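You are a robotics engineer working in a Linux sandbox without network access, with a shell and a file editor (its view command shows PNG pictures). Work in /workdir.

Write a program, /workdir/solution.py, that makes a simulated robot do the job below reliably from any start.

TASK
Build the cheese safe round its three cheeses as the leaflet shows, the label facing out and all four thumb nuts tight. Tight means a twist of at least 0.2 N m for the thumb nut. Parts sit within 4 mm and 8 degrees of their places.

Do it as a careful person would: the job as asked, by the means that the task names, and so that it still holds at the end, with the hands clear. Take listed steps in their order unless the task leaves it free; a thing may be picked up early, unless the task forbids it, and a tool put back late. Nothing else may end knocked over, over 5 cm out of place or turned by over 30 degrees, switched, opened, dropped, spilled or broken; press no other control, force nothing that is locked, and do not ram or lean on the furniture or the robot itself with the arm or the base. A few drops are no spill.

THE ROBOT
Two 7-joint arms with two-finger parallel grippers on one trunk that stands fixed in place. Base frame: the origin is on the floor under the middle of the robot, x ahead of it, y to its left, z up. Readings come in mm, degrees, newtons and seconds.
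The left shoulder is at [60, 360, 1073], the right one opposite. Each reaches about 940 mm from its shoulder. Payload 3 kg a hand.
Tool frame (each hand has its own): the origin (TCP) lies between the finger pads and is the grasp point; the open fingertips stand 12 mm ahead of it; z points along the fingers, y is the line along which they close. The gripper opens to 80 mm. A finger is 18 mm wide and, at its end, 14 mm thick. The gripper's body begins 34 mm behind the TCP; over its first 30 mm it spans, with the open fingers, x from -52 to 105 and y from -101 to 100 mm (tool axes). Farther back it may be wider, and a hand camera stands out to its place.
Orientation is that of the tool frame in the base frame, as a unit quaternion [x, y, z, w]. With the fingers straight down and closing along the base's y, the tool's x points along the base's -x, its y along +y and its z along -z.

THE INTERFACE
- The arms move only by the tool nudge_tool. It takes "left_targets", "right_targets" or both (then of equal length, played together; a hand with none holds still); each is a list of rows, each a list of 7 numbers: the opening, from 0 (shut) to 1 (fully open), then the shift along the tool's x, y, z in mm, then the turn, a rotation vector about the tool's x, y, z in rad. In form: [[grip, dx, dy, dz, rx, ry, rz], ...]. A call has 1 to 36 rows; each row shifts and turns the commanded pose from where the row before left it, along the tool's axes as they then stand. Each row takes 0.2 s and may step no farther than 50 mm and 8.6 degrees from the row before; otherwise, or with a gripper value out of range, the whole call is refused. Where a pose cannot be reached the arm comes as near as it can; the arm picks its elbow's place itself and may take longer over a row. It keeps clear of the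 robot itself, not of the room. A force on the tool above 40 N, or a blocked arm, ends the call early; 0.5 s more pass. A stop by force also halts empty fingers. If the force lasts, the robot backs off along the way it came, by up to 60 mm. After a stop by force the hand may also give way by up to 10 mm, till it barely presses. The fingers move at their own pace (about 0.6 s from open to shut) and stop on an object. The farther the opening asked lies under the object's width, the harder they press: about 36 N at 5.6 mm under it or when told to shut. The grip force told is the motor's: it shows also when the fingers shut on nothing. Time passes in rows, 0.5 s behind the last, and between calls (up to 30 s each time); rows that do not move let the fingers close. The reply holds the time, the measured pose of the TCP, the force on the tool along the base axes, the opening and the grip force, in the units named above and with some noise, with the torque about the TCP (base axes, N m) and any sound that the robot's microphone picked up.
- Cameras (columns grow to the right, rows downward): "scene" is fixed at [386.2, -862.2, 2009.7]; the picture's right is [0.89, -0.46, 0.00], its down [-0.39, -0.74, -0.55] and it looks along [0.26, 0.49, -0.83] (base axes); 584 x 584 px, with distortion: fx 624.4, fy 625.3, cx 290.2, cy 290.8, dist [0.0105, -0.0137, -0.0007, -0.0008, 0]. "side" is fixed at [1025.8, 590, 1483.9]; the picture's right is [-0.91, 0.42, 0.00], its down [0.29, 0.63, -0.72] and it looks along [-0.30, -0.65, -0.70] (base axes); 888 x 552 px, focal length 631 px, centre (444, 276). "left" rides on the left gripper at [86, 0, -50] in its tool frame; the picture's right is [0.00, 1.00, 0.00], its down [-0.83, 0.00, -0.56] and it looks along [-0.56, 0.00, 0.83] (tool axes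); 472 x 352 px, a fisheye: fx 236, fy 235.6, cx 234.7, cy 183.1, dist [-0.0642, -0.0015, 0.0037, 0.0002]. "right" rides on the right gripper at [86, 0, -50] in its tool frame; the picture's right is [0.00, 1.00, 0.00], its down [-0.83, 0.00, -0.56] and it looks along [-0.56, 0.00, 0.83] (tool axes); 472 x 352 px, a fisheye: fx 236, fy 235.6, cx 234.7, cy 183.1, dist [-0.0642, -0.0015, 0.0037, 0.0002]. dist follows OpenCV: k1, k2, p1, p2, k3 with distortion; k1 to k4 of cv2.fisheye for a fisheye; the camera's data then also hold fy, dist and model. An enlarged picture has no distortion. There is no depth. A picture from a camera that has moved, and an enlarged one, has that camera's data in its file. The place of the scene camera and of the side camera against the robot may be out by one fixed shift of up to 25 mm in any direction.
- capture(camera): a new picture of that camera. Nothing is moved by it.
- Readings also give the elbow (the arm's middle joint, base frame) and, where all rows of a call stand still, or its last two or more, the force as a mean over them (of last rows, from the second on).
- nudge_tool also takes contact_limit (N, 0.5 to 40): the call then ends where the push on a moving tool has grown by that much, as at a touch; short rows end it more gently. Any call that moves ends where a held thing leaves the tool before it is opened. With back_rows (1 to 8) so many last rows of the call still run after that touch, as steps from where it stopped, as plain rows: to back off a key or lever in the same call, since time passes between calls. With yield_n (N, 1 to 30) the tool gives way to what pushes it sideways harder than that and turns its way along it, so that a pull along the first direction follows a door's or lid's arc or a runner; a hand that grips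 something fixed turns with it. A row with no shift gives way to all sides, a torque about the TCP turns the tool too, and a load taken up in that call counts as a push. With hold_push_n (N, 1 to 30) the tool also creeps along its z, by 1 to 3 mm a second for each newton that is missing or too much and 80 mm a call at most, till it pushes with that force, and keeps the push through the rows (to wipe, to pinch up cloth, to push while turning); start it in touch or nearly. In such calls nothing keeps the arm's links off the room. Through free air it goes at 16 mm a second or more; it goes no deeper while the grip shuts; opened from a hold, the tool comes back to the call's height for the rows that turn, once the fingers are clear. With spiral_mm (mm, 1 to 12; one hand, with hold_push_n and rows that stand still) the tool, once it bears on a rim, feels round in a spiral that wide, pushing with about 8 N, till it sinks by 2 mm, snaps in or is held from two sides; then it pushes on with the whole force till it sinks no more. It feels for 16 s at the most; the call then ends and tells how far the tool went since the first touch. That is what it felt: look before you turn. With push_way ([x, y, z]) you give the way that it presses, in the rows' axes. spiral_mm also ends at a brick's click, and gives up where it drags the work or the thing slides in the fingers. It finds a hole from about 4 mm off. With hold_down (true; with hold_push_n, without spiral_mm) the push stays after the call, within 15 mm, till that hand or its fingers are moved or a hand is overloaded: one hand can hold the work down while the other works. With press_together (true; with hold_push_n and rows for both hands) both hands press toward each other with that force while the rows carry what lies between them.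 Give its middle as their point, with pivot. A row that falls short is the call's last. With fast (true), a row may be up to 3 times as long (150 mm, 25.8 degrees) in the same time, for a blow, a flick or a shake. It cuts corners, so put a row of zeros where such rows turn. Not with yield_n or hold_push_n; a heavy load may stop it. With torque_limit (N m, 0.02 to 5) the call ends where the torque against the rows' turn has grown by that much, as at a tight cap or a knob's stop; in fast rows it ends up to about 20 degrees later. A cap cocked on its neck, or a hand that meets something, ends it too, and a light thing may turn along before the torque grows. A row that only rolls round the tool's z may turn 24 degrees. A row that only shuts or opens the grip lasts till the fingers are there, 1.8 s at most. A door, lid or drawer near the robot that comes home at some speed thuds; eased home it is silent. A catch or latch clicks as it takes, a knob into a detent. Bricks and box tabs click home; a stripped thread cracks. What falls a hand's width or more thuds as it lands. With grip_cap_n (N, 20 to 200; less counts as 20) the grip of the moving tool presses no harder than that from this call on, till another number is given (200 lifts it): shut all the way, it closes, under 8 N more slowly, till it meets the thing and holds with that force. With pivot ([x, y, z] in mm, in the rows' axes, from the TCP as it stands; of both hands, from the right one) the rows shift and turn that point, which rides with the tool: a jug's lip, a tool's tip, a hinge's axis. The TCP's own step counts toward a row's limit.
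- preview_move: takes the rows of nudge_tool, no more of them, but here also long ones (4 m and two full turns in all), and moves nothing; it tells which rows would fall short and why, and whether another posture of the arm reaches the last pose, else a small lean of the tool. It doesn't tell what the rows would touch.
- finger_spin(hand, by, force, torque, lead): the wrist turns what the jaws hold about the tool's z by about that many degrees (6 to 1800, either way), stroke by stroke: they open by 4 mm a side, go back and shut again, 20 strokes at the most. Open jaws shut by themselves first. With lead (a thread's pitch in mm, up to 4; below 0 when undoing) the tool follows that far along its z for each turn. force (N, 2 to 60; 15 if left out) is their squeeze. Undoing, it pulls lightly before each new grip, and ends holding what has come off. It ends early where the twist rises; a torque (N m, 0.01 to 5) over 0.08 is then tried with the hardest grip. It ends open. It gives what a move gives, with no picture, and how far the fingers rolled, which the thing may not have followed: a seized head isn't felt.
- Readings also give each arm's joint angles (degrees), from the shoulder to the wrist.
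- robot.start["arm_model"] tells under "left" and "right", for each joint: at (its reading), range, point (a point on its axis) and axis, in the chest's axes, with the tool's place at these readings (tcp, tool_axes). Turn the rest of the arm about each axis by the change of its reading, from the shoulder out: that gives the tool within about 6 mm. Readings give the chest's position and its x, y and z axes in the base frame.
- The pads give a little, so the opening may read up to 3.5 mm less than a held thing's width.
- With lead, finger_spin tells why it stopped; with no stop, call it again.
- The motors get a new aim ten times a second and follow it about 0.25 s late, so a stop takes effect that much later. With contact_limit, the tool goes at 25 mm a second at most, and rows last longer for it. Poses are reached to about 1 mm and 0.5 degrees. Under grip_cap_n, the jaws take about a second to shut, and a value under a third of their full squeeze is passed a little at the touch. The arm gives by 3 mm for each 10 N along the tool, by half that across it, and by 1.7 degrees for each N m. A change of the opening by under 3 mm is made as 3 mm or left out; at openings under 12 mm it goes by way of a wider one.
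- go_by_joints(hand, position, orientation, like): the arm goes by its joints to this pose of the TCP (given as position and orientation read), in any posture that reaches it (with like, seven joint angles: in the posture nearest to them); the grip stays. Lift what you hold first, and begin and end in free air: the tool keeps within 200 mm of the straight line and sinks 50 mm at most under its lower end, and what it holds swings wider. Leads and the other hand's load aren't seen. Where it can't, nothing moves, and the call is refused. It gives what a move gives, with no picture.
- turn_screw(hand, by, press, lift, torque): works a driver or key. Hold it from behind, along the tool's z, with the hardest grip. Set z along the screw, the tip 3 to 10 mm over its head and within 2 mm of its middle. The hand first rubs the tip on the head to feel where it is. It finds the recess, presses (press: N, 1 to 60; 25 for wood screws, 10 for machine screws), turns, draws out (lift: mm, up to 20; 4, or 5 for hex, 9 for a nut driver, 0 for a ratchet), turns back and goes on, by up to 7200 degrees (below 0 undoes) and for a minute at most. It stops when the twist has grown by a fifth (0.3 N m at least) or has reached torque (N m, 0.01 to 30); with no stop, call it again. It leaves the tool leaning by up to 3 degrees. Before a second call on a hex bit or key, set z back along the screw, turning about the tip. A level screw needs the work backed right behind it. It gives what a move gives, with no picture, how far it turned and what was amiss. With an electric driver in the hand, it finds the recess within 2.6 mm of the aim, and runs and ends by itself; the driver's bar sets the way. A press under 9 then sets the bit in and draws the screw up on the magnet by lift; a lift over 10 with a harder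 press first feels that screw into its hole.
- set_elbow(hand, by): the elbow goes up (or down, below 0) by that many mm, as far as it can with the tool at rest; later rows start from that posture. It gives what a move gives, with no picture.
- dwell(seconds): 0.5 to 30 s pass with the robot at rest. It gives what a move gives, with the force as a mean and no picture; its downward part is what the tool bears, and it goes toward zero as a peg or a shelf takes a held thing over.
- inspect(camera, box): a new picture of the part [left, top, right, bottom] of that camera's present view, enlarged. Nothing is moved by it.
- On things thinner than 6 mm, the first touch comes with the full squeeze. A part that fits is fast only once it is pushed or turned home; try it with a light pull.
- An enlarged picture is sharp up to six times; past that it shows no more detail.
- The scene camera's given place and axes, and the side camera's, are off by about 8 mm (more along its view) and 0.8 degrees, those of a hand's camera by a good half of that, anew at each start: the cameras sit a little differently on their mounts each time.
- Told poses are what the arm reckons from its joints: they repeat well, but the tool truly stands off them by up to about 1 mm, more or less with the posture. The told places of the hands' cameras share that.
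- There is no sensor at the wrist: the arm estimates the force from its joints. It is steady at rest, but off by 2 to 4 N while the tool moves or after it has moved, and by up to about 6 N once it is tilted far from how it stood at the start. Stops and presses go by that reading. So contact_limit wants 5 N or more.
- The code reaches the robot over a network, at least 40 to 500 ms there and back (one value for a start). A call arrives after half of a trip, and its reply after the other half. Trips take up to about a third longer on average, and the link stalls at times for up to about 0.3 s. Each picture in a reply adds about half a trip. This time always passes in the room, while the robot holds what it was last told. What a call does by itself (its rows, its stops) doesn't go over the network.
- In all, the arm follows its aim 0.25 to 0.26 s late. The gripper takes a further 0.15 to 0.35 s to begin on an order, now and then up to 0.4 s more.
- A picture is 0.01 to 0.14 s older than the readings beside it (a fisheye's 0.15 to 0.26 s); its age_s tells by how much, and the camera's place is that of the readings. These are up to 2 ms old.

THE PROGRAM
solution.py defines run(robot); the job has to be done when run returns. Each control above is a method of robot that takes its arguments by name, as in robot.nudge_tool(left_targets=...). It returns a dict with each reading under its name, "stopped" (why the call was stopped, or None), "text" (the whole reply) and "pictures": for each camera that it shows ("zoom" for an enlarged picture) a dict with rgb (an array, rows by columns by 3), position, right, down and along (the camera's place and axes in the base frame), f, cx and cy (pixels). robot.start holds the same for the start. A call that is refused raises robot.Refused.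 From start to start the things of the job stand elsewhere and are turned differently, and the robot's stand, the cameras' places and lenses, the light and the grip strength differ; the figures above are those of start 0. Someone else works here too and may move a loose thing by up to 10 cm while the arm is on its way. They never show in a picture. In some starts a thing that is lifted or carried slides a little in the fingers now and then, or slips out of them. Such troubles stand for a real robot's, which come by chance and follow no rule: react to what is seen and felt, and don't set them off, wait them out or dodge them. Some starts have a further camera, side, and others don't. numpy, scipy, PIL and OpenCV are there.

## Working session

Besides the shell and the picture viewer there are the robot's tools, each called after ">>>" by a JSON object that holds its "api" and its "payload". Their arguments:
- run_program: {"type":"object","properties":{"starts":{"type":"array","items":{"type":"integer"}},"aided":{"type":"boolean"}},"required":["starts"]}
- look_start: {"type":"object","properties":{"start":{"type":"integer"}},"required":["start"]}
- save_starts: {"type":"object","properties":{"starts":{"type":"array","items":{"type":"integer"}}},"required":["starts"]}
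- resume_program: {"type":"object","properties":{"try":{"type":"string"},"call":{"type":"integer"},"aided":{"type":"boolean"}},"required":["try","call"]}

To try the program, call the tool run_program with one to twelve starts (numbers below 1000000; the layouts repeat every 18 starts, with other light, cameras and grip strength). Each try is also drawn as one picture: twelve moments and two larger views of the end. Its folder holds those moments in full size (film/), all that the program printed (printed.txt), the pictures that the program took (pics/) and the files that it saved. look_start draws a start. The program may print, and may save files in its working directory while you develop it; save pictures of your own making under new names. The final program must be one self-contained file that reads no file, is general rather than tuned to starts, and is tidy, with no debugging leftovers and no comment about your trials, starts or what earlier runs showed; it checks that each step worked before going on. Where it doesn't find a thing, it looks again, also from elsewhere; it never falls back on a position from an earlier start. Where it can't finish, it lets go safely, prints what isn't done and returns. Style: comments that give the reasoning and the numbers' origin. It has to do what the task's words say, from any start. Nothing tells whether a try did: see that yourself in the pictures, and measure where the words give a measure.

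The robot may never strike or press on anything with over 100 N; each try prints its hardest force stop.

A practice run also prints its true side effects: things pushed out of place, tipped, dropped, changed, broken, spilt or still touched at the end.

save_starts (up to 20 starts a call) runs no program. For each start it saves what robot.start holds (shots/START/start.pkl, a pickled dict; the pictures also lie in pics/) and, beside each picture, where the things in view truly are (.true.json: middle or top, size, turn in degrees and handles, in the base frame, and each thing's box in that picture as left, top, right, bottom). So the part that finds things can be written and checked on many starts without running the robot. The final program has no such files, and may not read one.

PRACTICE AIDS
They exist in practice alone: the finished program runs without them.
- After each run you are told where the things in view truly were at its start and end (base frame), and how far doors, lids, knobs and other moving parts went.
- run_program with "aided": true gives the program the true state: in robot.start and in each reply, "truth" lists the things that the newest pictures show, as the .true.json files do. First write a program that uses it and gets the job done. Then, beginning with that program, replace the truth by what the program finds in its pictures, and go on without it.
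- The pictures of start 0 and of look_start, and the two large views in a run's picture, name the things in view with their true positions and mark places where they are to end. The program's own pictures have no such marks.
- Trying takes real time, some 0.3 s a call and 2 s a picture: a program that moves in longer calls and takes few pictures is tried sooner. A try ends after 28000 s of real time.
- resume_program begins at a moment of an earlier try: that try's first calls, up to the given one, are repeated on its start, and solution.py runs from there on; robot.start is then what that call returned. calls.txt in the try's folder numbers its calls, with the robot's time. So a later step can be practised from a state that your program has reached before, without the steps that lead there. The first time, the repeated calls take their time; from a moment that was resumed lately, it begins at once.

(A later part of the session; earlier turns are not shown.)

```bash
cd /workdir; sed -n 1,440p dev/builder.py
```

```text
# ----------------------------------------------------------------------------
# Grips
# ----------------------------------------------------------------------------

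NUT_HOLD = 15.0     # the TCP's height over a nut's underside
# The same for the cheeses, with their widths there: low down, where the cone is nearly upright too.
CHEESE_HOLDS = {"goat cheese": (15, 44.8), "washed cheese": (16, 44), "ashed cheese": (17, 42)}


def roof_grips():
    """By the handle. Where the arm is too short for that the hand leans; the light roof turns with the pads."""
    return [Grip(tool_pose(0, 0, 27, yaw, 0, lean), 16, 19, hover=70, drawback=abs(lean),
                 settled=tool_pose(0, 0, 27, yaw))
            for lean in (0, 3, -3, 6, -6, 9, -9, 12, -12) for yaw in (0, 180)]


def rim_grips():
    """One finger in the base's recess, one outside its long edge. Off the middle,
    away from the camera's side, so that the camera clears the rod."""
    return [Grip(tool_pose(-side * along, 69.7 * edge, 27.5, 90 - 90 * side), 46.6, 5, hover=60)
            for along in (15, 22, 30) for side in (-1, 1) for edge in (-1, 1)]


def rack_grips():
    """By an end bar, 11 mm towards the camera, so that the rod passes between the hand's body and the camera."""
    return [Grip(tool_pose(82 * end, 11 * side, 25.5, 90 * side), 8, 15, hover=70)
            for end in (-1, 1) for side in (-1, 1)]


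def cheese_grips(kind):
    """A little towards the rack's middle, which keeps the hand's body off the rods, or farther, past the posts.
    A cheese is round, so the hand may come from any side; squarely across the slate is best."""
    height, width = CHEESE_HOLDS[kind]
    depth = SHAPES[kind].high[2] - height + 12
    return [Grip(turn("z", about) @ tool_pose(-inward * np.sign(CHEESES[kind]), 0, height, yaw), width, depth,
                 hover=depth + 25, drawback=abs(about) / 10 + 4 * inward, shut=width - 3.5)
            for inward in (3, 7) for about in range(-90, 90, 15) for yaw in (0, 180)]


def post_grips():
    """At the very top, so that the hand's body stays 4 mm over the rod when the post is home."""
    return [Grip(tool_pose(0, 0, POST_HEIGHT - 8, yaw), 26, 20) for yaw in (0, 90, 180, 270)]


def corner_grips(panel):
    """A top corner, with the hand tilted back in the panel's plane. That reaches
    farther, and leaves the top rail free for the other hand."""
    half = panel.shape.high[0]
    return [Grip(tool_pose(end * (half - inward), 0, PANEL_HEIGHT - 0.8 * inward, 90 - 90 * end, -tilt), 6,
                 1.3 * inward + 12, drawback=(12 - inward) + abs(tilt - 45) / 5, margin=12 if panel.has_fallen else 6.5)
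            for end in (-1, 1) for inward in (12, 9, 6) for tilt in (35, 45, 55, 65)]


def rail_grip(panel, end):
    """The top rail, upright, so near one end that the camera looks down on that end's face."""
    return Grip(tool_pose(end * (panel.shape.high[0] - 42), 0, PANEL_HEIGHT - 8, 90 - 90 * end), 6, 20)


def nut_grips():
    """The fingertips end 3 mm over the nut's underside. It has no front, so its own x is taken along the tool's."""
    return [Grip(tool_pose(0, 0, NUT_HOLD, yaw), 25, 15, settled=tool_pose(0, 0, NUT_HOLD, 0))
            for yaw in range(0, 360, 15)]


class Makeshift(Grip):
    """Only good for standing a part up, or for bringing it nearer."""


def handy(arm, part, grips):
    """Those grips with which the hand comes from above, keeps its wrist bent and stays clear of the part itself."""
    return [grip for grip in grips for tool in [part.pose @ grip.pose]
            if tool[2, 2] < -0.3 and arm.reaches(tool) and arm.want_of_bend(tool) < 20
            and clearance(grip.pose, grip.opening, part.shape.skin) > 1]


def post_makeshifts(post):
    """For one that has toppled or stands too far off; the fingers stop 5 mm short. At 40 degrees to its axis,
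    the hand can both take it lying and stand it up. Either end of one that lies may serve as its top."""
    ends = [np.eye(4)] + [shift(z=POST_HEIGHT) @ turn("y", 180)] * post.has_fallen
    return [Makeshift(end @ pose, 26, 26, hover=50, settled=pose, margin=margin,
                      drawback=abs(abs(tilt) - 40) / 2 + (118 - height) / 3 + 4 * (6.5 - margin))
            for tilt, yaw, height, margin in product(range(-115, 125, 10), range(0, 360, 90), (118, 108, 65), (6.5, 3))
            for pose in [tool_pose(0, 0, height, yaw, tilt) @ shift(z=-5)] for end in ends]


def round_makeshifts(part):
    """The same for a nut or a cheese. Best is a grip with which it comes upright between -15 and 45 degrees
    of tilt, as the hand then clears the table. A grip by its two faces can only move it to where there is room."""
    if part.kind == "nut":
        heights, width, short, squeeze = (6, 11), 25, 7, np.inf
    else:
        heights, width, short, squeeze = CHEESE_HOLDS[part.kind][:1], CHEESE_HOLDS[part.kind][1], 3, 3.5
    level = np.degrees(np.arctan2(part.pose[2, 1], part.pose[2, 0]))
    holds = [(tool_pose(0, 0, height, level + yaw, tilt), width, max(abs(tilt - 15) - 30, 0) / 2 + (height - heights[0]) / 3)
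             for tilt, yaw, height in product(range(-175, 185, 10), range(0, 360, 15), heights)]
    holds += [(frame(part.shape.middle) @ turn("z", level + about) @ turn("x", 90) @ tool_pose(0, 0, 0, yaw),
               part.shape.high[2], 40) for about in range(0, 360, 15) for yaw in (0, 180)]
    # Where there is little room, the fingers open less widely, and take it only with their tips.
    return [Makeshift(pose @ shift(z=-short - less), span, 0.7 * width + 8, hover=0.7 * width + 33, margin=6.5 - less,
                      shut=max(span - squeeze, 0), drawback=drawback + 30 * slope + 4 * less)
            for pose, span, drawback in holds for slope in [abs(part.pose[2, :3] @ pose[:3, 1])] if slope < 0.45
            for less in (0, 3)]


def makeshift_grips(part):
    grips = round_makeshifts(part) if part.shape.is_round else post_makeshifts(part) if part.kind == "post" else []
    return sorted(grips, key=lambda grip: grip.drawback)


def pressing_grips(part):
    """The tips of the wide open fingers on a part that lies flat: about its middle, or along a rim; where it is
    lowest, if it is propped up. For each place and turn of the hand, a list of tilts, which reach farther."""
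    if part.has_fallen:
        width, thickness, height = part.shape.high
        face = shift(z=height / 2) @ turn("x", -90 * np.sign(part.pose[2, 1])) @ shift(z=thickness)
        half, spots = (width, height / 2), [face @ turn("z", 90)]
    else:
        face, half, spots = shift(z=part.shape.top), part.shape.boxes[0, 1, :2], []
    for quarter in range(4):
        along, out = half[quarter % 2], half[1 - quarter % 2]
        spare = along - 56      # beside the fingers
        spots += [face @ turn("z", 90 * quarter) @ shift(x, out - 10)
                  for x in ((0, spare, -spare) if spare > 20 else (0,) if spare > 0 else ())]
    spots = [raised(part.pose @ spot, 6) for spot in spots]
    lowest = min(spot[2, 3] for spot in spots)
    # A tilted fingertip touches with its lower edge, 9 mm off its middle.
    return [[Grip(inverse(part.pose) @ tool_pose(*spot[:3, 3], yaw_of(spot) + yaw, tilt) @ shift(5 * np.sign(tilt), 0, -12),
                  67, 0, drawback=abs(tilt)) for tilt in (0, 20, -20, 28, -28, 35, -35)]
            for spot in spots if spot[2, 3] < lowest + 7 for yaw in (90, 270)]


# ----------------------------------------------------------------------------
# The job
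# ----------------------------------------------------------------------------

CHEESES = {"goat cheese": -52, "ashed cheese": 0, "washed cheese": 52}     # along the rack, as the leaflet shows
# Each panel with the rods that it stands between. The front is the base's -y side.
WALLS = [("long panel", ((-95, 70), (95, 70))), ("short panel", ((95, -70), (95, 70))),
         ("short panel", ((-95, -70), (-95, 70))), ("labelled panel", ((-95, -70), (95, -70)))]
POST_YAWS = {(-95, -70): 0, (95, -70): 90, (95, 70): 180, (-95, 70): 270}     # both grooves face along the walls

# All fits have about 1 mm of play. Where a part lands on a rim, these steps to the side are tried in turn.
SIDESTEPS = [(0, 0), (0, 0), (0.7, 0.7), (-0.7, -0.7), (0.7, -0.7), (-0.7, 0.7), (1.3, 0), (-1.3, 0), (0, 1.3), (0, -1.3)]
GROOVE_STEPS = [0, 0, 1.2, -1.2, 0.5, -0.5, 2.3, -2.3]

# A panel goes in one corner at a time. Each stage names the corner that it tests (0 near, 1 far) and its
# poses: the near corner's distance from its groove's floor, its depth, and how much higher the far corner is.
# Backing the near end against its groove's floor gives the far corner all of the play.
ENTRY = [(0, [(2.5, 4, 10)]), (1, [(-0.2, 4, 7), (-0.3, 7, 1.5)]), (1, [(0.3, 15, 0.5)])]

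PITCH = 1.0         # of the rods' M6 thread
STROKE = 280.0      # what the wrist can turn through, with 15 degrees to spare at each end
TIGHT = 0.2         # N m, as the task asks


def edge_goal(panel):
    """A panel that lies flat can't be pinched. Its goal is the table's front edge before the left arm, with the grip
    at a top corner 35 mm out in the air. If it is propped up, it first goes 70 mm downhill, off its prop."""
    slope = panel.pose[:2, 1] * np.sign(panel.pose[2, 1])
    if np.linalg.norm(slope) > np.sin(np.radians(7)):
        aim = panel.middle[:2] + 70 * slope / np.linalg.norm(slope)
        return lambda carried, yaws: 20 * (np.linalg.norm(carried(panel.shape.middle)[..., :2] - aim, axis=-1) - 8).clip(0)
    grip = min(corner_grips(panel), key=lambda grip: grip.drawback - (panel.pose @ grip.pose)[2, 1])
    fingers = (panel.pose @ grip.pose)[:3, 2]
    heading = np.degrees(np.arctan2(fingers[1], fingers[0])) - yaw_of(panel.pose)

    def goal_cost(carried, yaws):
        x, y, _ = np.moveaxis(carried(grip.pose[:3, 3]), -1, 0)
        misses = np.abs(x - TABLE_AREA[0][0] + 35) - 6, np.abs(y - 210) - 210, np.abs(wrap(yaws + heading)) - 15
        return 20 * np.clip(misses, 0, None).sum(0)

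    return goal_cost


def reach_goal(arm, grips, things=np.zeros((0, 3))):
    """Any place where the arm has 35 mm to spare at one of these grips, and the hand has room among the things."""
    def goal_cost(carried, yaws):
        places = np.array([carried(grip.pose[:3, 3]) for grip in grips])
        return (20 * (35 - arm.spare_reach(places)).clip(0) + 5 * (110 - room(places)).clip(0)).min(0)

    room = room_map(things, ROOM)
    return goal_cost


class Builder(Bench):
    def __init__(self, robot):
        super().__init__(robot)
        self.surveys = 0
        self.shaken = False     # has something come down near the cheeses?
        self.label_side = -1    # the sign of y on the labelled panel's outer face

    def steps(self):
        steps = [("look round", self.survey), ("clear the roof out of the way", self.park_roof),
                 ("bring the base within reach", self.fetch_base), ("rack", self.fit_rack),
                 ("slide the base to the work place", self.slide_to_work)]
        steps += [(kind, partial(self.set_cheese, kind)) for kind in CHEESES]
        steps += [(f"post {i + 1}", partial(self.set_post, rod)) for i, rod in enumerate(RODS)]
        steps += [(kind, partial(self.set_panel, kind, rods)) for kind, rods in WALLS]
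        steps += [("roof", self.set_roof)]
        steps += [(f"nut {i + 1}", partial(self.set_nut, rod)) for i, rod in enumerate(RODS)]
        return steps

    def carry_out(self, step):
        """A step takes up from wherever its part is, so after a mishap it can simply be begun again."""
        for attempt in range(8):
            try:
                if attempt:
                    self.get_clear()
                    self.shaken |= any(np.linalg.norm((part.middle - self.base.place)[:2]) < 250 for part in self.lost)
                    self.find_lost()
                self.take_posture(self.right)
                step()
                break
            except Mishap as mishap:
                print(f"Starting the step again: {mishap}.")
                for arm in self.arms:
                    arm.misses.append(arm.bound_for)
        else:
            raise Failure("it went wrong eight times")
        # Once a wall stands, the hand can't get at the cheeses any more.
        if self.shaken and not any(part.kind in PANELS for part in self.built()):
            self.shaken = False
            self.carry_out(self.check_cheeses)

    # -- what is where

    def find(self, kind, views, count=1, foot=0.0):
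        """Add so many parts of this kind, standing `foot` mm over the table, to the known ones."""
        for pose, _ in candidates(views, SHAPES[kind], *TABLE_AREA, count + 8, shift(z=foot)):
            part = Part(kind, pose)
            if overlaps(part, self.parts):
                continue
            reach = 14 if kind in PANELS else 6     # a panel's top says little about where it ends
            support = fit(best_views(part, views), {part: freedom(part)}, self.parts, reach)[part]
            if support > 0.4 and not overlaps(part, self.parts):
                self.parts.append(part)
                if len(self.all_of(kind)) == count:
                    return
        raise Mishap(f"a {kind} is not to be seen")

    def survey(self):
        """Each new attempt looks from other places."""
        self.parts, views, sightings = [], [], []
        jog = np.array([-8, 30, 0, 10]) * (-1) ** self.surveys * ((self.surveys + 1) // 2)
        self.surveys += 1
        for arm in self.arms:
            arm.camera.mount = nominal_mount()
        for stances in LOOK_ROUND:
            views += self.look_from(np.array(stances) + jog)
            if not self.parts:
                for view in views:
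                    learn_table_tone(view)
                for kind in ("base", "roof"):
                    found = candidates(views[1:], SHAPES[kind], *TABLE_AREA, 1)
                    if not found:
                        raise Mishap(f"the {kind} is not to be seen")
                    self.parts.append(Part(kind, nearest_turn(found[0][0], -90, 180)))
            for view in views[-2:]:
                for part in self.parts:
                    seen = apply(view.seen_pose(part), part.shape.points)
                    if view.shows(seen).mean() > 0.7 and np.linalg.norm(seen, axis=1).mean() < 520:
                        arm = getattr(self, view.camera.hand)
                        sightings.append(sighting(self.enlarged(arm, apply(part.pose, part.shape.points), 15), part))
        cameras = [trace.view.camera for trace in calibrate(filter(None, sightings))]
        if min(cameras.count(arm.camera) for arm in self.arms) < 2:
            raise Mishap("too little was seen to tell how the cameras sit")
        for kind, count, foot in [("rack", 1, 0), ("slate", 1, 0), *[(cheese, 1, SLATE_TOP) for cheese in CHEESES],
                                  ("post", 4, 0), ("nut", 4, 0), ("labelled panel", 1, STAND_FLOOR),
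                                  ("long panel", 1, STAND_FLOOR)]:
            self.find(kind, views, count, foot)
        # The short panels, half hidden, stand in the stand's two inner slots; each is looked at again before use.
        first, last = self.all_of(*PANELS)
        last.pose = nearest_turn(last.pose, yaw_of(first.pose), 180)
        self.parts += [Part("short panel", between(first.pose, last.pose, share)) for share in (1 / 3, 2 / 3)]
        for cheese in self.all_of(*CHEESES):
            cheese.pose = nearest_turn(placed(*cheese.place, yaw_of(self.all_of("slate")[0].pose)), -90, 180)
        self.parts += [Part("stand", panel.pose @ shift(z=-STAND_FLOOR)) for panel in self.all_of(*PANELS)]

    # -- step 1: the base, where the right arm reaches all four rods

    def park_roof(self):
        """The base has to pass where the roof lies. The roof waits at the table's
        right end, crosswise, with its middle 60 mm inside the edge."""
        arm = self.right
        roof = self.fetch("roof", roof_grips())
        self.lift(arm, 15)
        cloud = self.cloud()
        spots = [placed(x, TABLE_AREA[0][1] + 60, TABLE, yaw) for x in range(680, 780, 30) for yaw in (0, 180)]
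        self.put_down(arm, max(spots, key=lambda spot: clearance(self.tool_for(arm, spot), 16, cloud, roof)
                               - abs(arm.twist(self.tool_for(arm, spot))) / 5))

    def slide_base(self, grip, goal_cost):
        """With the fingers shut on the base or its rack."""
        arm, base = self.right, self.base
        moves = slide_route(arm, base, grip, self.cloud([base, *self.built()]), 0, np.arange(-45, 46, 5), goal_cost)
        if moves is None:
            raise Failure("there is no way to slide the base to where the arm can work on it")
        hold = inverse(arm.aim) @ base.pose
        try:
            self.move({arm: [move @ arm.aim for move in moves[::-2][::-1]]}, step=30, settle=1)
        finally:
            base.pose = arm.pose @ hold
            base.pose = placed(*base.place[:2], TABLE, yaw_of(base.pose))
            self.follow(base)

    def rack_seat(self, grip, spare):
        """The rack's seat, turned either way, at which the arm can keep this grip; None if there is none."""
        seats = placed(0, 0, FLOOR, 0), placed(0, 0, FLOOR, 180)
        return next((seat for seat in seats if self.right.reaches(self.base.pose @ seat @ grip.pose, spare)), None)

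    def fetch_base(self):
        arm, base = self.right, self.base
        for _ in range(6):
            if any(self.rack_seat(grip, 20) is not None for grip in rack_grips()):
                return
            grip = self.take(arm, base, rim_grips())
            if grip:
                self.leave(arm)
                self.slide_base(grip, reach_goal(arm, rack_grips()))
                self.let_go(arm)
                self.check_base(arm)
            else:
                self.drag(base, reach_goal(arm, rim_grips()))
        raise Failure("the base doesn't come along")

    # -- setting parts in

    def loose(self, kind):
        return [part for part in self.all_of(kind) if part.seat is None]

    def on_base(self, part):
        return (np.abs(apply(inverse(self.base.pose), self.pose_of(part)[:3, 3])[:2]) < self.base.shape.high[:2]).all()

    def check_base(self, arm):
        """See where the base is now; under the roof it is hidden, and the roof tells instead."""
        self.base.pose = placed(*self.base.place[:2], TABLE, yaw_of(self.base.pose))
        self.follow(self.base)
        board = next((part for part in self.built() if part.kind == "roof"), self.base)
        if not (self.look(arm, board) or self.look(arm, board, reach=18)):
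            self.lost.append(board)
            raise Mishap("the base isn't where it was")
        self.follow(board)

    def plan_drag(self, part, goal_cost):
        """The arm, grip and moves that bring a flat part nearest to its goal. Loose nuts don't count, as they
        can be moved, nor does what it already lies on."""
        level, half = part.footprint()
        cloud = self.cloud([part, *self.loose("nut")])
        cloud = cloud[(np.abs(apply(inverse(level), cloud))[:, :2] > half + 8).any(1)]
        overhang, turns = (75, np.arange(-180, 181, 10)) if part.kind in PANELS else (0, np.arange(-30, 31, 10))
        best, least = None, np.inf
        for grips, arm in product(pressing_grips(part), self.arms):
            grip = self.best_grip(arm, part, handy(arm, part, grips))
            moves = grip and slide_route(arm, part, grip, cloud, overhang, turns, goal_cost)
            if moves and len(moves) > 1:
                end = moves[-1] @ part.pose
                cost = goal_cost(partial(apply, end), yaw_of(end)) + 10 * (len(moves) + grip.drawback)
                if cost < least:
                    best, least = (arm, grip, moves), cost
        if best is None:
            raise Failure(f"the {part.kind} can be neither taken nor slid where it is")
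        return best

    def drag(self, part, goal_cost):
        """The pads grip wood better than the table does, so a flat part follows fingertips that press on it."""
        arm, grip, moves = self.plan_drag(part, goal_cost)
        swept = np.vstack([apply(move @ part.pose, part.shape.skin) for move in moves])
        for nut in self.loose("nut"):
            for mover in self.right, self.left:
                if room_map(swept, ROOM)(nut.place) < 30 and self.take(mover, nut, nut_grips()):
                    self.lift(mover, 15)
                    self.put_down(mover, self.free_spot(mover, swept))
                    break
        tool = part.pose @ grip.pose
        self.take_posture(arm)
        self.travel(arm, arm.within_reach(raised(tool, 20)), grip.opening)
        self.lost.append(part)
        if not self.feel(arm, raised(tool, 3)):
            self.feel(arm, raised(tool, -14), step=1.0)
        hold = inverse(arm.pose) @ part.pose
        self.play({arm: arm.rows([move @ arm.aim for move in moves], 15, 5)},
                  hold_push_n=15, push_way=(-arm.aim[2, :3]).tolist())
        part.pose = arm.pose @ hold
        self.play({arm: arm.rows([arm.within_reach(raised(arm.aim, 40))], 20)})
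        self.get_clear()
        self.find_lost()

    def way_to_take(self, kind, grips):
        """An arm, a loose part and its grips, or None. What has toppled comes first, as it may be in the way."""
        def makeshifts(parts):
            for part in parts:
                yield min(((arm, part, handy(arm, part, makeshift_grips(part))) for arm in self.arms),
                          key=lambda choice: self.rate_grips(*choice)[0])

        parts = sorted(self.loose(kind), key=lambda part: np.linalg.norm(part.place - self.base.place))
        standing = [part for part in parts if not part.has_fallen]
        choices = chain(makeshifts(part for part in parts if part.has_fallen),
                        product((self.right, self.left), standing, [grips]), makeshifts(standing))
        return next((choice for choice in choices if self.best_grip(*choice)), None)

    def fetch(self, kind, grips):
        """Get a part of this kind into the right hand, and clear of what bore it. The left hand
        passes on, over the table, what lies too far; what has toppled is stood up first."""
        for _ in range(8):
            for arm in self.arms:
                if arm.held and (arm is self.left or arm.held.kind != kind or isinstance(arm.grip, Makeshift)):
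                    self.put_down(arm, self.free_spot(arm))
            if self.right.held:
                return self.right.held
            choice = self.way_to_take(kind, grips)
            if choice:
                arm, part, _ = choice
                self.take_posture(arm)
                if self.take(*choice):
                    if self.on_base(part):
                        self.withdraw(arm)
                    self.lift(arm, 24 if kind == "post" else 15)    # over the nuts, and the slate
            elif flat := [part for part in self.loose(kind) if kind in ("roof", "rack") or part.shape is TOPPLED["post"]]:
                self.drag(flat[0], reach_goal(self.right, grips, self.cloud(flat)))
            else:
                raise Failure(f"no {kind} can be taken where it is")
        raise Failure(f"no {kind} came to hand")

    def bring_over(self, seat, height, see_hold=True, see_base=True):
        """Hold the part `height` mm over its seat, by pictures of how it sits in the fingers and of the base."""
        arm = self.right
        for _ in range(3):
            before = self.tool_for(arm, self.base.pose @ seat, height)
            self.travel(arm, before)
            if see_hold:
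                self.check_hold(arm)
            if see_base:
                self.check_base(arm)
            distance, angle = gap(before, self.tool_for(arm, self.base.pose @ seat, height))
            if distance < 3 and angle < 2:
                return

    def lower(self, goal):
```

```bash
cd /workdir; sed -n 441,876p dev/builder.py
```

```text
        """Slide the held part down its guides. A stop may be no more than a rub, so it gets three tries."""
        arm = self.right
        for _ in range(3):
            if self.feel(arm, goal) < 2.5:
                return
            self.lift(arm, 3)
        raise Mishap(f"the {arm.held.kind} sticks on its way down")

    def ease_in(self, target, above, below, may_swing):
        """Lower the held part from `above` to `below` mm over the target. Where it lands on a rim
        instead, the hand feels that or the part swings in the fingers: try again a little to the side.
        Returns the target as it was met."""
        arm = self.right
        for sidestep in SIDESTEPS:
            aim = target @ shift(*sidestep)
            self.move({arm: [self.tool_for(arm, aim, above)]}, settle=1)
            touched, hold = self.feel(arm, self.tool_for(arm, aim, below), 6.0, 1.5) > 4, arm.held.pose
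            swung = may_swing and not touched and self.check_hold(arm, SWUNG) > 1.5
            arm.held.pose = hold
            if not touched and not swung:
                return aim
            self.lift(arm, above - below + 8 if may_swing else 3)
            if may_swing:
                self.check_hold(arm)
        raise Mishap(f"the {arm.held.kind} doesn't go in")

    def see_seated(self, part, seat, viewpoint):
        """See that the part has stayed in its seat; from a second side, if in doubt.
        Along the line of sight a picture is good to about 1.5 mm."""
        arm = self.right
        for pose in (viewpoint, raised(viewpoint, 110) @ turn("z", 50 * np.sign(arm.twist(viewpoint)))):
            if gap(arm.aim, pose)[0] > 1:
                self.travel(arm, arm.within_reach(pose))
            part.pose = self.base.pose @ seat
            seen = self.look(arm, part, sigma=STANDING_ROUND if part.shape.is_round else SEATED)
            distance, angle = gap(part.pose, self.base.pose @ seat)
            if seen and distance < 3.5 and angle < 5:
                return
            if part.kind != "roof":     # which hides the base
                self.check_base(arm)
        raise Mishap(f"the {part.kind} doesn't sit right")

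    def release(self, seat):
        arm, part = self.right, self.right.held
        self.let_go(arm)
        self.see_seated(part, seat, arm.aim)
        part.seat = seat

    # -- step 2: the rack

    def fit_rack(self):
        arm, rack = self.right, self.all_of("rack")[0]
        if arm.held and self.rack_seat(arm.grip, 8) is None:
            self.put_down(arm, rack.home)       # the base has been moved
        if not arm.held:
            self.fetch_base()
            rack.pose = nearest_turn(rack.pose, yaw_of(self.base.pose), 180)
        grips = [grip for grip in rack_grips() if self.rack_seat(grip, 15) is not None]
        for grip in grips:
            grip.drawback = abs(yaw_of(self.rack_seat(grip, 15))) / 10     # it is turned round only if need be
        self.fetch("rack", grips)
        seat = self.rack_seat(arm.grip, 8)
        self.bring_over(seat, ROD_TOP)
        self.move({arm: [self.tool_for(arm, self.base.pose @ seat, 19)]}, step=25, settle=1)
        self.check_hold(arm)
        self.check_base(arm)
        self.ease_in(self.base.pose @ seat, 9, -1, may_swing=True)
        self.release(seat)

    def slide_to_work(self):
        arm, rack = self.right, self.all_of("rack")[0]

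        def spare_reach(carried):
            return np.min([arm.spare_reach(carried((*rod, ROD_TOP + POST_HEIGHT))) for rod in RODS], 0)

        def goal_cost(carried, yaws):
            spare = spare_reach(carried)
            return np.where(spare > 25, 4 * np.abs(wrap(yaws + 90)) + 3 * np.maximum(80 - spare, 0), np.inf)

        grip = self.take(arm, rack, rack_grips())
        if not grip:
            self.drag(self.base, reach_goal(arm, rack_grips()))
            raise Mishap("the rack's bar was out of reach")
        self.leave(arm)
        self.follow(rack)
        self.slide_base(Grip(rack.seat @ grip.pose, grip.width, grip.depth), goal_cost)
        self.let_go(arm)
        self.lift(arm, 100)
        self.check_base(arm)
        if spare_reach(partial(apply, self.base.pose)) < 15:
            raise Mishap("the base hasn't come along")

    # -- step 3: the cheeses

    def set_cheese(self, kind):
        """Each keeps the turn that it had on the slate, as far as the rods leave the hand room for that."""
        arm = self.right
        self.fetch(kind, cheese_grips(kind))
        cloud = self.cloud()

        def cost(seat):
            tool = self.tool_for(arm, self.base.pose @ seat)
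            cramped = clearance(tool, arm.grip.opening, cloud) < 1.5 or not arm.reaches(tool)
            return abs(yaw_of(seat)) + 1000 * cramped

        seat = min((placed(CHEESES[kind], 0, FLOOR + SLAT_TOP, yaw) for yaw in range(-180, 180, 15)), key=cost)
        self.bring_over(seat, 20)
        self.move({arm: [self.tool_for(arm, self.base.pose @ seat, 5)]})
        self.feel(arm, self.tool_for(arm, self.base.pose @ seat, -0.5), 6.0, 1.5)
        self.release(seat)

    def check_cheeses(self):
        """Look at those that have been set; one that has been pushed loses its seat and is set again."""
        arm = self.right
        for cheese in self.all_of(*CHEESES):
            if cheese.seat is not None:
                seat, cheese.seat = cheese.seat, None
                self.see_seated(cheese, seat, self.lookout(arm, self.base.pose @ tool_pose(seat[0, 3], 0, 110, 0)))
                cheese.seat = seat
            elif cheese.home is not None:
                self.set_cheese(cheese.kind)

    # -- step 4: the posts

    def set_post(self, rod):
        arm, seat, mouth = self.right, placed(*rod, FLOOR, POST_YAWS[rod]), ROD_TOP - FLOOR
        self.fetch("post", [grip for grip in post_grips() if abs(arm.twist(self.base.pose @ seat @ grip.pose)) < 135])
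        self.travel(arm, self.against_table(arm, self.tool_for(arm, self.base.pose @ seat, mouth + 28)))
        self.check_hold(arm)
        self.bring_over(seat, mouth + 14, see_hold=False)
        target = self.ease_in(self.base.pose @ seat, mouth + 3, mouth - 6, may_swing=False)
        self.lower(self.tool_for(arm, target, 12))
        self.stir_in(self.base.pose @ seat)
        self.release(seat)

    def stir_in(self, target):
        """The socket has less play than the rod, so the post often lands on its rim, 6 mm high. Lightly
        pressed, and swung round its top by a degree, its foot goes round the rod until it drops in."""
        arm = self.right
        for press in (0.6, 1.0, 0.3, 1.4, 0.6, 1.0):
            if self.feel(arm, self.tool_for(arm, target, -1.5), 6.0, 1.5) < 4:
                return
            pressed = self.tool_for(arm, target, self.pose_of(arm.held)[2, 3] - target[2, 3] - press)
            swings = [turn("z", way) @ turn("y", 1.0) @ turn("z", -way) for way in range(0, 540, 45)]
            self.move({arm: [pressed @ swing for swing in swings] + [pressed]})
        raise Mishap("the post doesn't go into its socket")

    # -- steps 5 and 6: the panels

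    def hand_over_pose(self, yaw):
        """The left hand's, with the panel turned like this and low over the barest place that both arms reach."""
        left, panel, cloud = self.left, self.left.held, self.cloud()
        room = room_map(cloud, ROOM)
        tools = [self.tool_for(left, placed(*spot, TABLE + 10, yaw)) for spot in lattice((680, -160), (780, -40), 20)]
        tools.sort(key=lambda tool: -room(apply(tool @ panel.pose, panel.shape.skin)).min())
        for height, tool in product(range(0, 200, 5), tools):
            tool = raised(tool, height)
            if (left.reaches(tool, 25) and not left.misses_at(raised(tool, 20)) and clearance(tool, left.grip.opening, cloud, panel) > 8
                    and clearance(tool @ shift(z=-left.grip.hover), left.grip.opening, cloud) > 12):
                return tool
        raise Failure("there is no room to hand the panel over")

    def hand_over(self, panel):
        """The left hand holds the panel out, far end to the right, just over the table;
        the right one looks at its face and at its end, and takes it by the top rail."""
        left, right = self.left, self.right
        end = -np.sign(left.grip.pose[0, 3])
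        grip = rail_grip(panel, end)
        pose = self.hand_over_pose(-90 * end)
        self.travel(left, raised(pose, 20))
        if self.feel(left, pose, step=4.0):     # it has sagged
            self.lift(left, 6)
        self.leave(left)
        try:
            above = panel.pose @ grip.pose @ shift(z=-grip.hover)
            views = []
            for pose in (above @ shift(65, 25, -30) @ turn("z", 65), above):
                self.travel(right, pose, grip.opening, make_room=False)
                views.append(self.enlarged(right, apply(panel.pose, panel.shape.skin), 10))
            if fit(views, {panel: HELD_OUT}, self.in_room(), 16, FROM_AFAR)[panel] < 0.4:
                raise Mishap(f"the {panel.kind} can't be made out in the left hand")
            if panel.kind == "labelled panel":
                self.label_side = label_side(views[0], panel)
            self.reach_round(right, panel, grip)
            self.close_on(right, panel, grip)
        except Mishap:
            panel.pose, panel.hand, left.held = inverse(left.pose) @ panel.pose, left.name, panel
            raise
        self.let_go(left)

    def take_panel(self, panel):
        """Returns whether a hand has a grip on it. Only the left one comes in level, and only with its y up."""
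        def is_handy(arm, grip):
            _, y_up, z_up = (panel.pose @ grip.pose)[2, :3]
            return z_up < -0.4 or arm is self.left and y_up > 0.7

        choices = [(self.left, corner_grips(panel)), (self.right, [rail_grip(panel, -1), rail_grip(panel, 1)])]
        on_base = self.on_base(panel)
        for arm, grips in choices[::-1] if on_base else choices:
            grips = [grip for grip in grips if is_handy(arm, grip)]
            if arm is self.left and self.best_grip(arm, panel, grips):
                self.take_posture(arm, ELBOW_LEFT if panel.has_fallen else ELBOW_RIGHT, slack=5)
            if self.take(arm, panel, grips):
                panel.shape = SHAPES[panel.kind]
                self.feel(arm, arm.within_reach(raised(arm.aim, 160 if on_base else 32)), limit=10.0)
                return True
        return False

    def fetch_panel(self, kind):
        """From the stand by way of the left hand; or from wherever it has ended up."""
        panel = min(self.loose(kind), key=lambda part: (part.home is None, np.linalg.norm(part.place - self.left.shoulder)))
        for arm in self.arms:
            if arm.held not in (None, panel):
                self.put_down(arm, self.free_spot(arm))
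        slides = 0
        while not panel.hand and not self.take_panel(panel):
            if not panel.has_fallen or slides == 6:
                raise Failure(f"the {kind} can't be taken where it is")
            self.drag(panel, edge_goal(panel))
            slides += 1
        if self.left.held:
            self.hand_over(panel)
        return panel

    def check_panel_hold(self):
        """Across the pads by its edges, between them by its end face. Returns that face as it looks now."""
        arm, panel = self.right, self.right.held
        view, before = self.view_of_held(arm), panel.pose
        fit([view], {panel: ACROSS_PADS}, reach=4)
        panel.pose = EndFace(view, panel).measured_pose()
        if panel.pose is None or fit([view], {panel: ACROSS_PADS}, reach=0)[panel] < 0.45:
            panel.pose = before
            raise Mishap(f"the {panel.kind} doesn't sit in the fingers as it did")
        return EndFace(view, panel)

    def wall(self, rods, seen=False):
        """A frame at the floor of the first rod's groove, level with the posts' tops, with x towards
        the other groove; on request from pictures, as each post has 1 mm of play on its rod."""
        arm = self.right
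        tops = [Part("post top", self.base.pose @ placed(*rod, EAVES, POST_YAWS[rod])) for rod in rods]
        for top in tops if seen else ():
            expected, view = top.pose, self.enlarged(arm, apply(top.pose, top.shape.skin), 8)
            if not view or fit([view], {top: IN_SOCKET}, [self.base, arm.held], 4)[top] < 0.7 or gap(expected, top.pose)[0] > 5:
                raise Mishap("a post's top can't be made out")
        near, far = (top.place + GROOVE * max(top.pose[:3, :2].T, key=lambda axis: axis @ (other.place - top.place))
                     for top, other in (tops, tops[::-1]))
        return placed(*near[:2], self.base.place[2] + EAVES, np.degrees(np.arctan2(*(far - near)[1::-1])))

    def tool_at_wall(self, wall, along, depth, rise=0.0, near=0.0, far=0.0):
        """Where the tool has to be for the held panel's lower corner on the camera's side to be `along` from
        its groove's floor and `depth` deep, the far corner `rise` higher, and the two `near` and `far` aside."""
        panel = self.right.held
        half, end = panel.shape.high[0], np.sign(panel.pose[0, 0])
        lie = turn("z", np.degrees((far - near) / (2 * half))) @ turn("y", -np.degrees(rise / (2 * half)))
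        return wall @ shift(along, near, -depth) @ lie @ inverse(panel.pose @ placed(end * half, 0, 0, 90 + 90 * end))

    def enter_grooves(self, rods, aside):
        """Returns the wall's frame and the sidesteps with which both corners went in."""
        arm, misses = self.right, [0, 0]
        while max(misses) < len(GROOVE_STEPS):
            # Right over its slot the panel would hide one of the posts, and the other would hide its foot.
            self.travel(arm, self.tool_at_wall(self.wall(rods), 1, -36, 0, aside, aside))
            face = self.check_panel_hold()
            self.check_base(arm)
            wall, sidesteps = self.wall(rods, seen=True), [GROOVE_STEPS[count] for count in misses]
            along, _, rise = ENTRY[0][1][0]
            self.move({arm: [self.tool_at_wall(wall, along, depth, rise, *sidesteps) for depth in (-36, -4)]}, settle=1)
            for corner, poses in ENTRY:
                # A corner that lands on a post swings the panel by 2 degrees or more; a rub, by a third of that.
                if any(self.feel(arm, self.tool_at_wall(wall, *pose, *sidesteps), 6.0, 1.5) > 1.5 for pose in poses) \
                        or EndFace(self.view_of_held(arm), arm.held).moved_since(face) > 0.5:
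                    misses[corner] += 1
                    break
            else:
                return wall, sidesteps
            self.feel(arm, raised(arm.aim, 50), limit=12.0)
        raise Mishap(f"the {arm.held.kind} doesn't find its grooves")

    def set_panel(self, kind, rods):
        arm, panel = self.right, self.fetch_panel(kind)
        middle = apply(self.base.pose, (*np.mean(rods, 0), DECK))
        outward = (middle - self.base.place) * (1, 1, 0)

        def drawback(rods):
            tool = self.tool_at_wall(self.wall(rods), 0, 0)
            label_inside = kind == "labelled panel" and self.label_side * (tool @ panel.pose)[:3, 1] @ outward < 0
            return abs(arm.twist(tool)) + 1000 * label_inside

        rods = min((rods, rods[::-1]), key=drawback)
        # The panel is measured beside its slot: outside, against the table, where the arm allows that.
        aside = 45 * np.sign(self.wall(rods)[:3, 1] @ outward)
        if not arm.is_at_ease(self.tool_at_wall(self.wall(rods), 1, -36, 0, aside, aside)):
            aside = -aside
        wall, sidesteps = self.enter_grooves(rods, aside)
        self.lower(self.tool_at_wall(wall, 0.8, EAVES - DECK - 4, 0, *sidesteps))
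        if self.feel(arm, self.tool_at_wall(wall, 0.8, EAVES - DECK + 1, 0, *sidesteps), 6.0, 1.5) > 3.5:
            raise Mishap(f"the {kind} doesn't reach the base")
        yaw = yaw_of(inverse(self.base.pose) @ self.pose_of(panel))
        seat = placed(*np.mean(rods, 0), DECK, 90 * round(yaw / 90))
        self.let_go(arm)
        heading = np.degrees(np.arctan2(outward[1], outward[0]))
        faces = [tool_pose(*middle[:2], TABLE + ROD_TOP + 40, heading + turned) for turned in (0, 30, -30, 50, -50)]
        self.see_seated(panel, seat, next(pose for pose in faces if abs(arm.twist(pose)) < 125))
        if kind == "labelled panel":
            self.label_side = label_side(self.enlarged(arm, apply(panel.pose, panel.shape.skin)), panel)
            if self.label_side * panel.pose[:3, 1] @ outward < 0:
                raise Mishap("the label faces inward")
        panel.seat = seat

    # -- step 7: the roof

    def set_roof(self):
        arm, seat, mouth = self.right, shift(z=EAVES), ROD_TOP - EAVES
        if arm.held or self.on_base(self.all_of("roof")[0]):
            self.put_down(arm, self.fetch("roof", roof_grips()).home)
        # The held roof hides everything, so the rods are looked at first, from where the hand will be.
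        self.travel(arm, self.base.pose @ tool_pose(0, 0, ROD_TOP + 90, 0), 80)
        self.check_base(arm)
        self.fetch("roof", roof_grips())
        seat = min((seat, seat @ turn("z", 180)),
                   key=lambda seat: abs(arm.twist(self.tool_for(arm, self.base.pose @ seat))))
        self.bring_over(seat, mouth + 14, see_base=False)
        target = self.ease_in(self.base.pose @ seat, mouth + 4, mouth - 8, may_swing=True)
        self.lower(self.tool_for(arm, target, 4))
        if self.feel(arm, self.tool_for(arm, target, -1.5), 6.0, 1.5) > 4:
            raise Mishap("the roof doesn't reach the posts")
        self.release(seat)

    # -- step 8: the nuts

    def is_on_rod(self, nut, rod):
        x, y, z = apply(inverse(self.base.pose), self.pose_of(nut)[:3, 3])
        return np.hypot(x - rod[0], y - rod[1]) < 8 and EAVES < z < ROD_TOP - 3

    def find_rod(self, rod):
        """Its tip, from two sides at right angles; the wrist ends wound back for the first stroke."""
        arm, tip = self.right, Part("rod end", self.base.pose @ shift(*rod, ROD_TOP))
        views = []
        for twist in (STROKE / 2 - 90, STROKE / 2):
            self.travel(arm, self.tool_for(arm, placed(*tip.place, arm.easy_yaw(tip.place) + twist), 22))
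            views.append(self.enlarged(arm, apply(tip.pose, tip.shape.skin), 10))
        if fit(views, {tip: STANDING_ROUND}, reach=5)[tip] < 0.5:
            raise Mishap("the rod's tip can't be made out")
        return placed(*tip.place, arm.easy_yaw(tip.place) + STROKE / 2)

    def start_nut(self, rod):
        """A nut slides 6 mm onto its rod before the thread takes. Set on the tip up to 2 mm off, it
        centres itself when it is turned under a light push."""
        arm = self.right
        for _ in range(3):
            nut = self.fetch("nut", nut_grips())
            place = apply(self.base.pose, (*rod, ROD_TOP))
            self.bring_over(placed(*rod, ROD_TOP, arm.easy_yaw(place) + STROKE / 2 - 90 - yaw_of(self.base.pose)), 22)
            if abs(nut.place[2] - NUT_HOLD) < 2:
                break
            # It has slid, and may hang askew: it is set on the roof, between the rod and the handle, and taken anew.
            spot = apply(self.base.pose, (0.55 * rod[0], 0.8 * rod[1], EAVES + ROOF))
            self.put_down(arm, placed(*spot, yaw_of(self.pose_of(nut))))
        else:
            raise Mishap("the nut keeps sliding in the fingers")
        tip = self.find_rod(rod)
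        self.move({arm: [self.tool_for(arm, tip, 3)]}, settle=1)
        for way in (1, -1, 1):
            self.feel(arm, raised(arm.aim, tip[2, 3] - 7 - (arm.aim @ nut.pose)[2, 3]), 6.0, 1.2)
            if self.pose_of(nut)[2, 3] < tip[2, 3] - 3.5:
                return nut
            self.play({arm: arm.rows([raised(arm.aim, -1.5)], 1.0) + arm.roll(way * STROKE)})
        raise Mishap("the nut doesn't go onto its rod")

    def stroke(self, nut, shut, degrees=STROKE, step=23.9):
        """Wind the wrist back with open fingers if need be, shut them, and turn the nut, following it down its
        thread. Once it is home the pads slip, at a twist that goes with their squeeze and can't harm the thread."""
        arm, rows = self.right, []
        if arm.twist(arm.aim) - degrees < -STROKE / 2 - 5:
            arm.opening = 33.0
            upright = tool_pose(*arm.aim[:2, 3], nut.place[2] + NUT_HOLD, yaw_of(arm.aim))
            rows = arm.still(1) + arm.rows([upright], 5.0) + arm.roll(arm.twist(arm.aim) - STROKE / 2)
        arm.opening = shut
        if self.play({arm: rows + arm.still(1)}, grip_cap_n=32) or not arm.pinches(arm.grip):
            raise Mishap("the nut isn't between the fingers")
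        lead = min(PITCH * degrees / 360, nut.place[2] - self.base.place[2] - EAVES - ROOF)
        stopped = self.play({arm: arm.rows([raised(arm.aim, -lead)], 1.0) + arm.roll(degrees, step) + arm.still(2)})
        nut.pose = shift(*arm.pose[:2, 3], nut.place[2] - lead)
        if stopped:
            raise Mishap(stopped)

    def felt_twist(self, nut):
        """The twist that the nut holds against a short turn, less the reading with open fingers. Friction in
        the wrist's joints hides a changing part of it, so the best of several tries counts."""
        arm, best = self.right, 0.0
        for _ in range(8):
            self.stroke(nut, 0.0, 6, 2)
            held = arm.moment[2]
            self.set_opening(arm, 33.0)
            best = max(best, held - arm.moment[2])
            if best >= TIGHT:
                break
        return best

    def set_nut(self, rod):
        arm = self.right
        nut = next((nut for nut in self.loose("nut") if self.is_on_rod(nut, rod)), None)
        if nut is None or not (arm.held or self.take(arm, nut, nut_grips())):
            nut = self.start_nut(rod)
        self.leave(arm)
        # Six turns, or eight strokes, bring it onto the roof. They are made with the lightest grip, the last with a firm one.
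        twist = 0.0
        for light_strokes in (8, 2, 2):
            if twist < TIGHT:
                for _ in range(light_strokes):
                    self.stroke(nut, 22.0)
                self.stroke(nut, 0.0, step=12)
                twist = max(twist, self.felt_twist(nut))
        if twist < TIGHT / 2:   # a free nut reads a quarter at most
            raise Mishap("the nut doesn't come tight")
        if twist < TIGHT:
            print(f"A nut has come to its stop, but only {twist:.2f} N m of its twist could be felt.")
        self.let_go(arm)
        self.check_base(arm)
        seat = shift(*rod, EAVES + ROOF)
        self.see_seated(nut, seat, arm.aim)
        nut.seat = seat


def run(robot):
    builder = Builder(robot)
    steps = builder.steps()
    for number, (name, step) in enumerate(steps):
        try:
            builder.carry_out(step)
        except Exception as error:      # whatever it was, nothing may stay in the hands
            print(f"Giving up at '{name}': {error}. Not done: {', '.join(name for name, _ in steps[number:])}.")
            break
    else:
        print("The cheese safe is built.")
    builder.stand_down()
```

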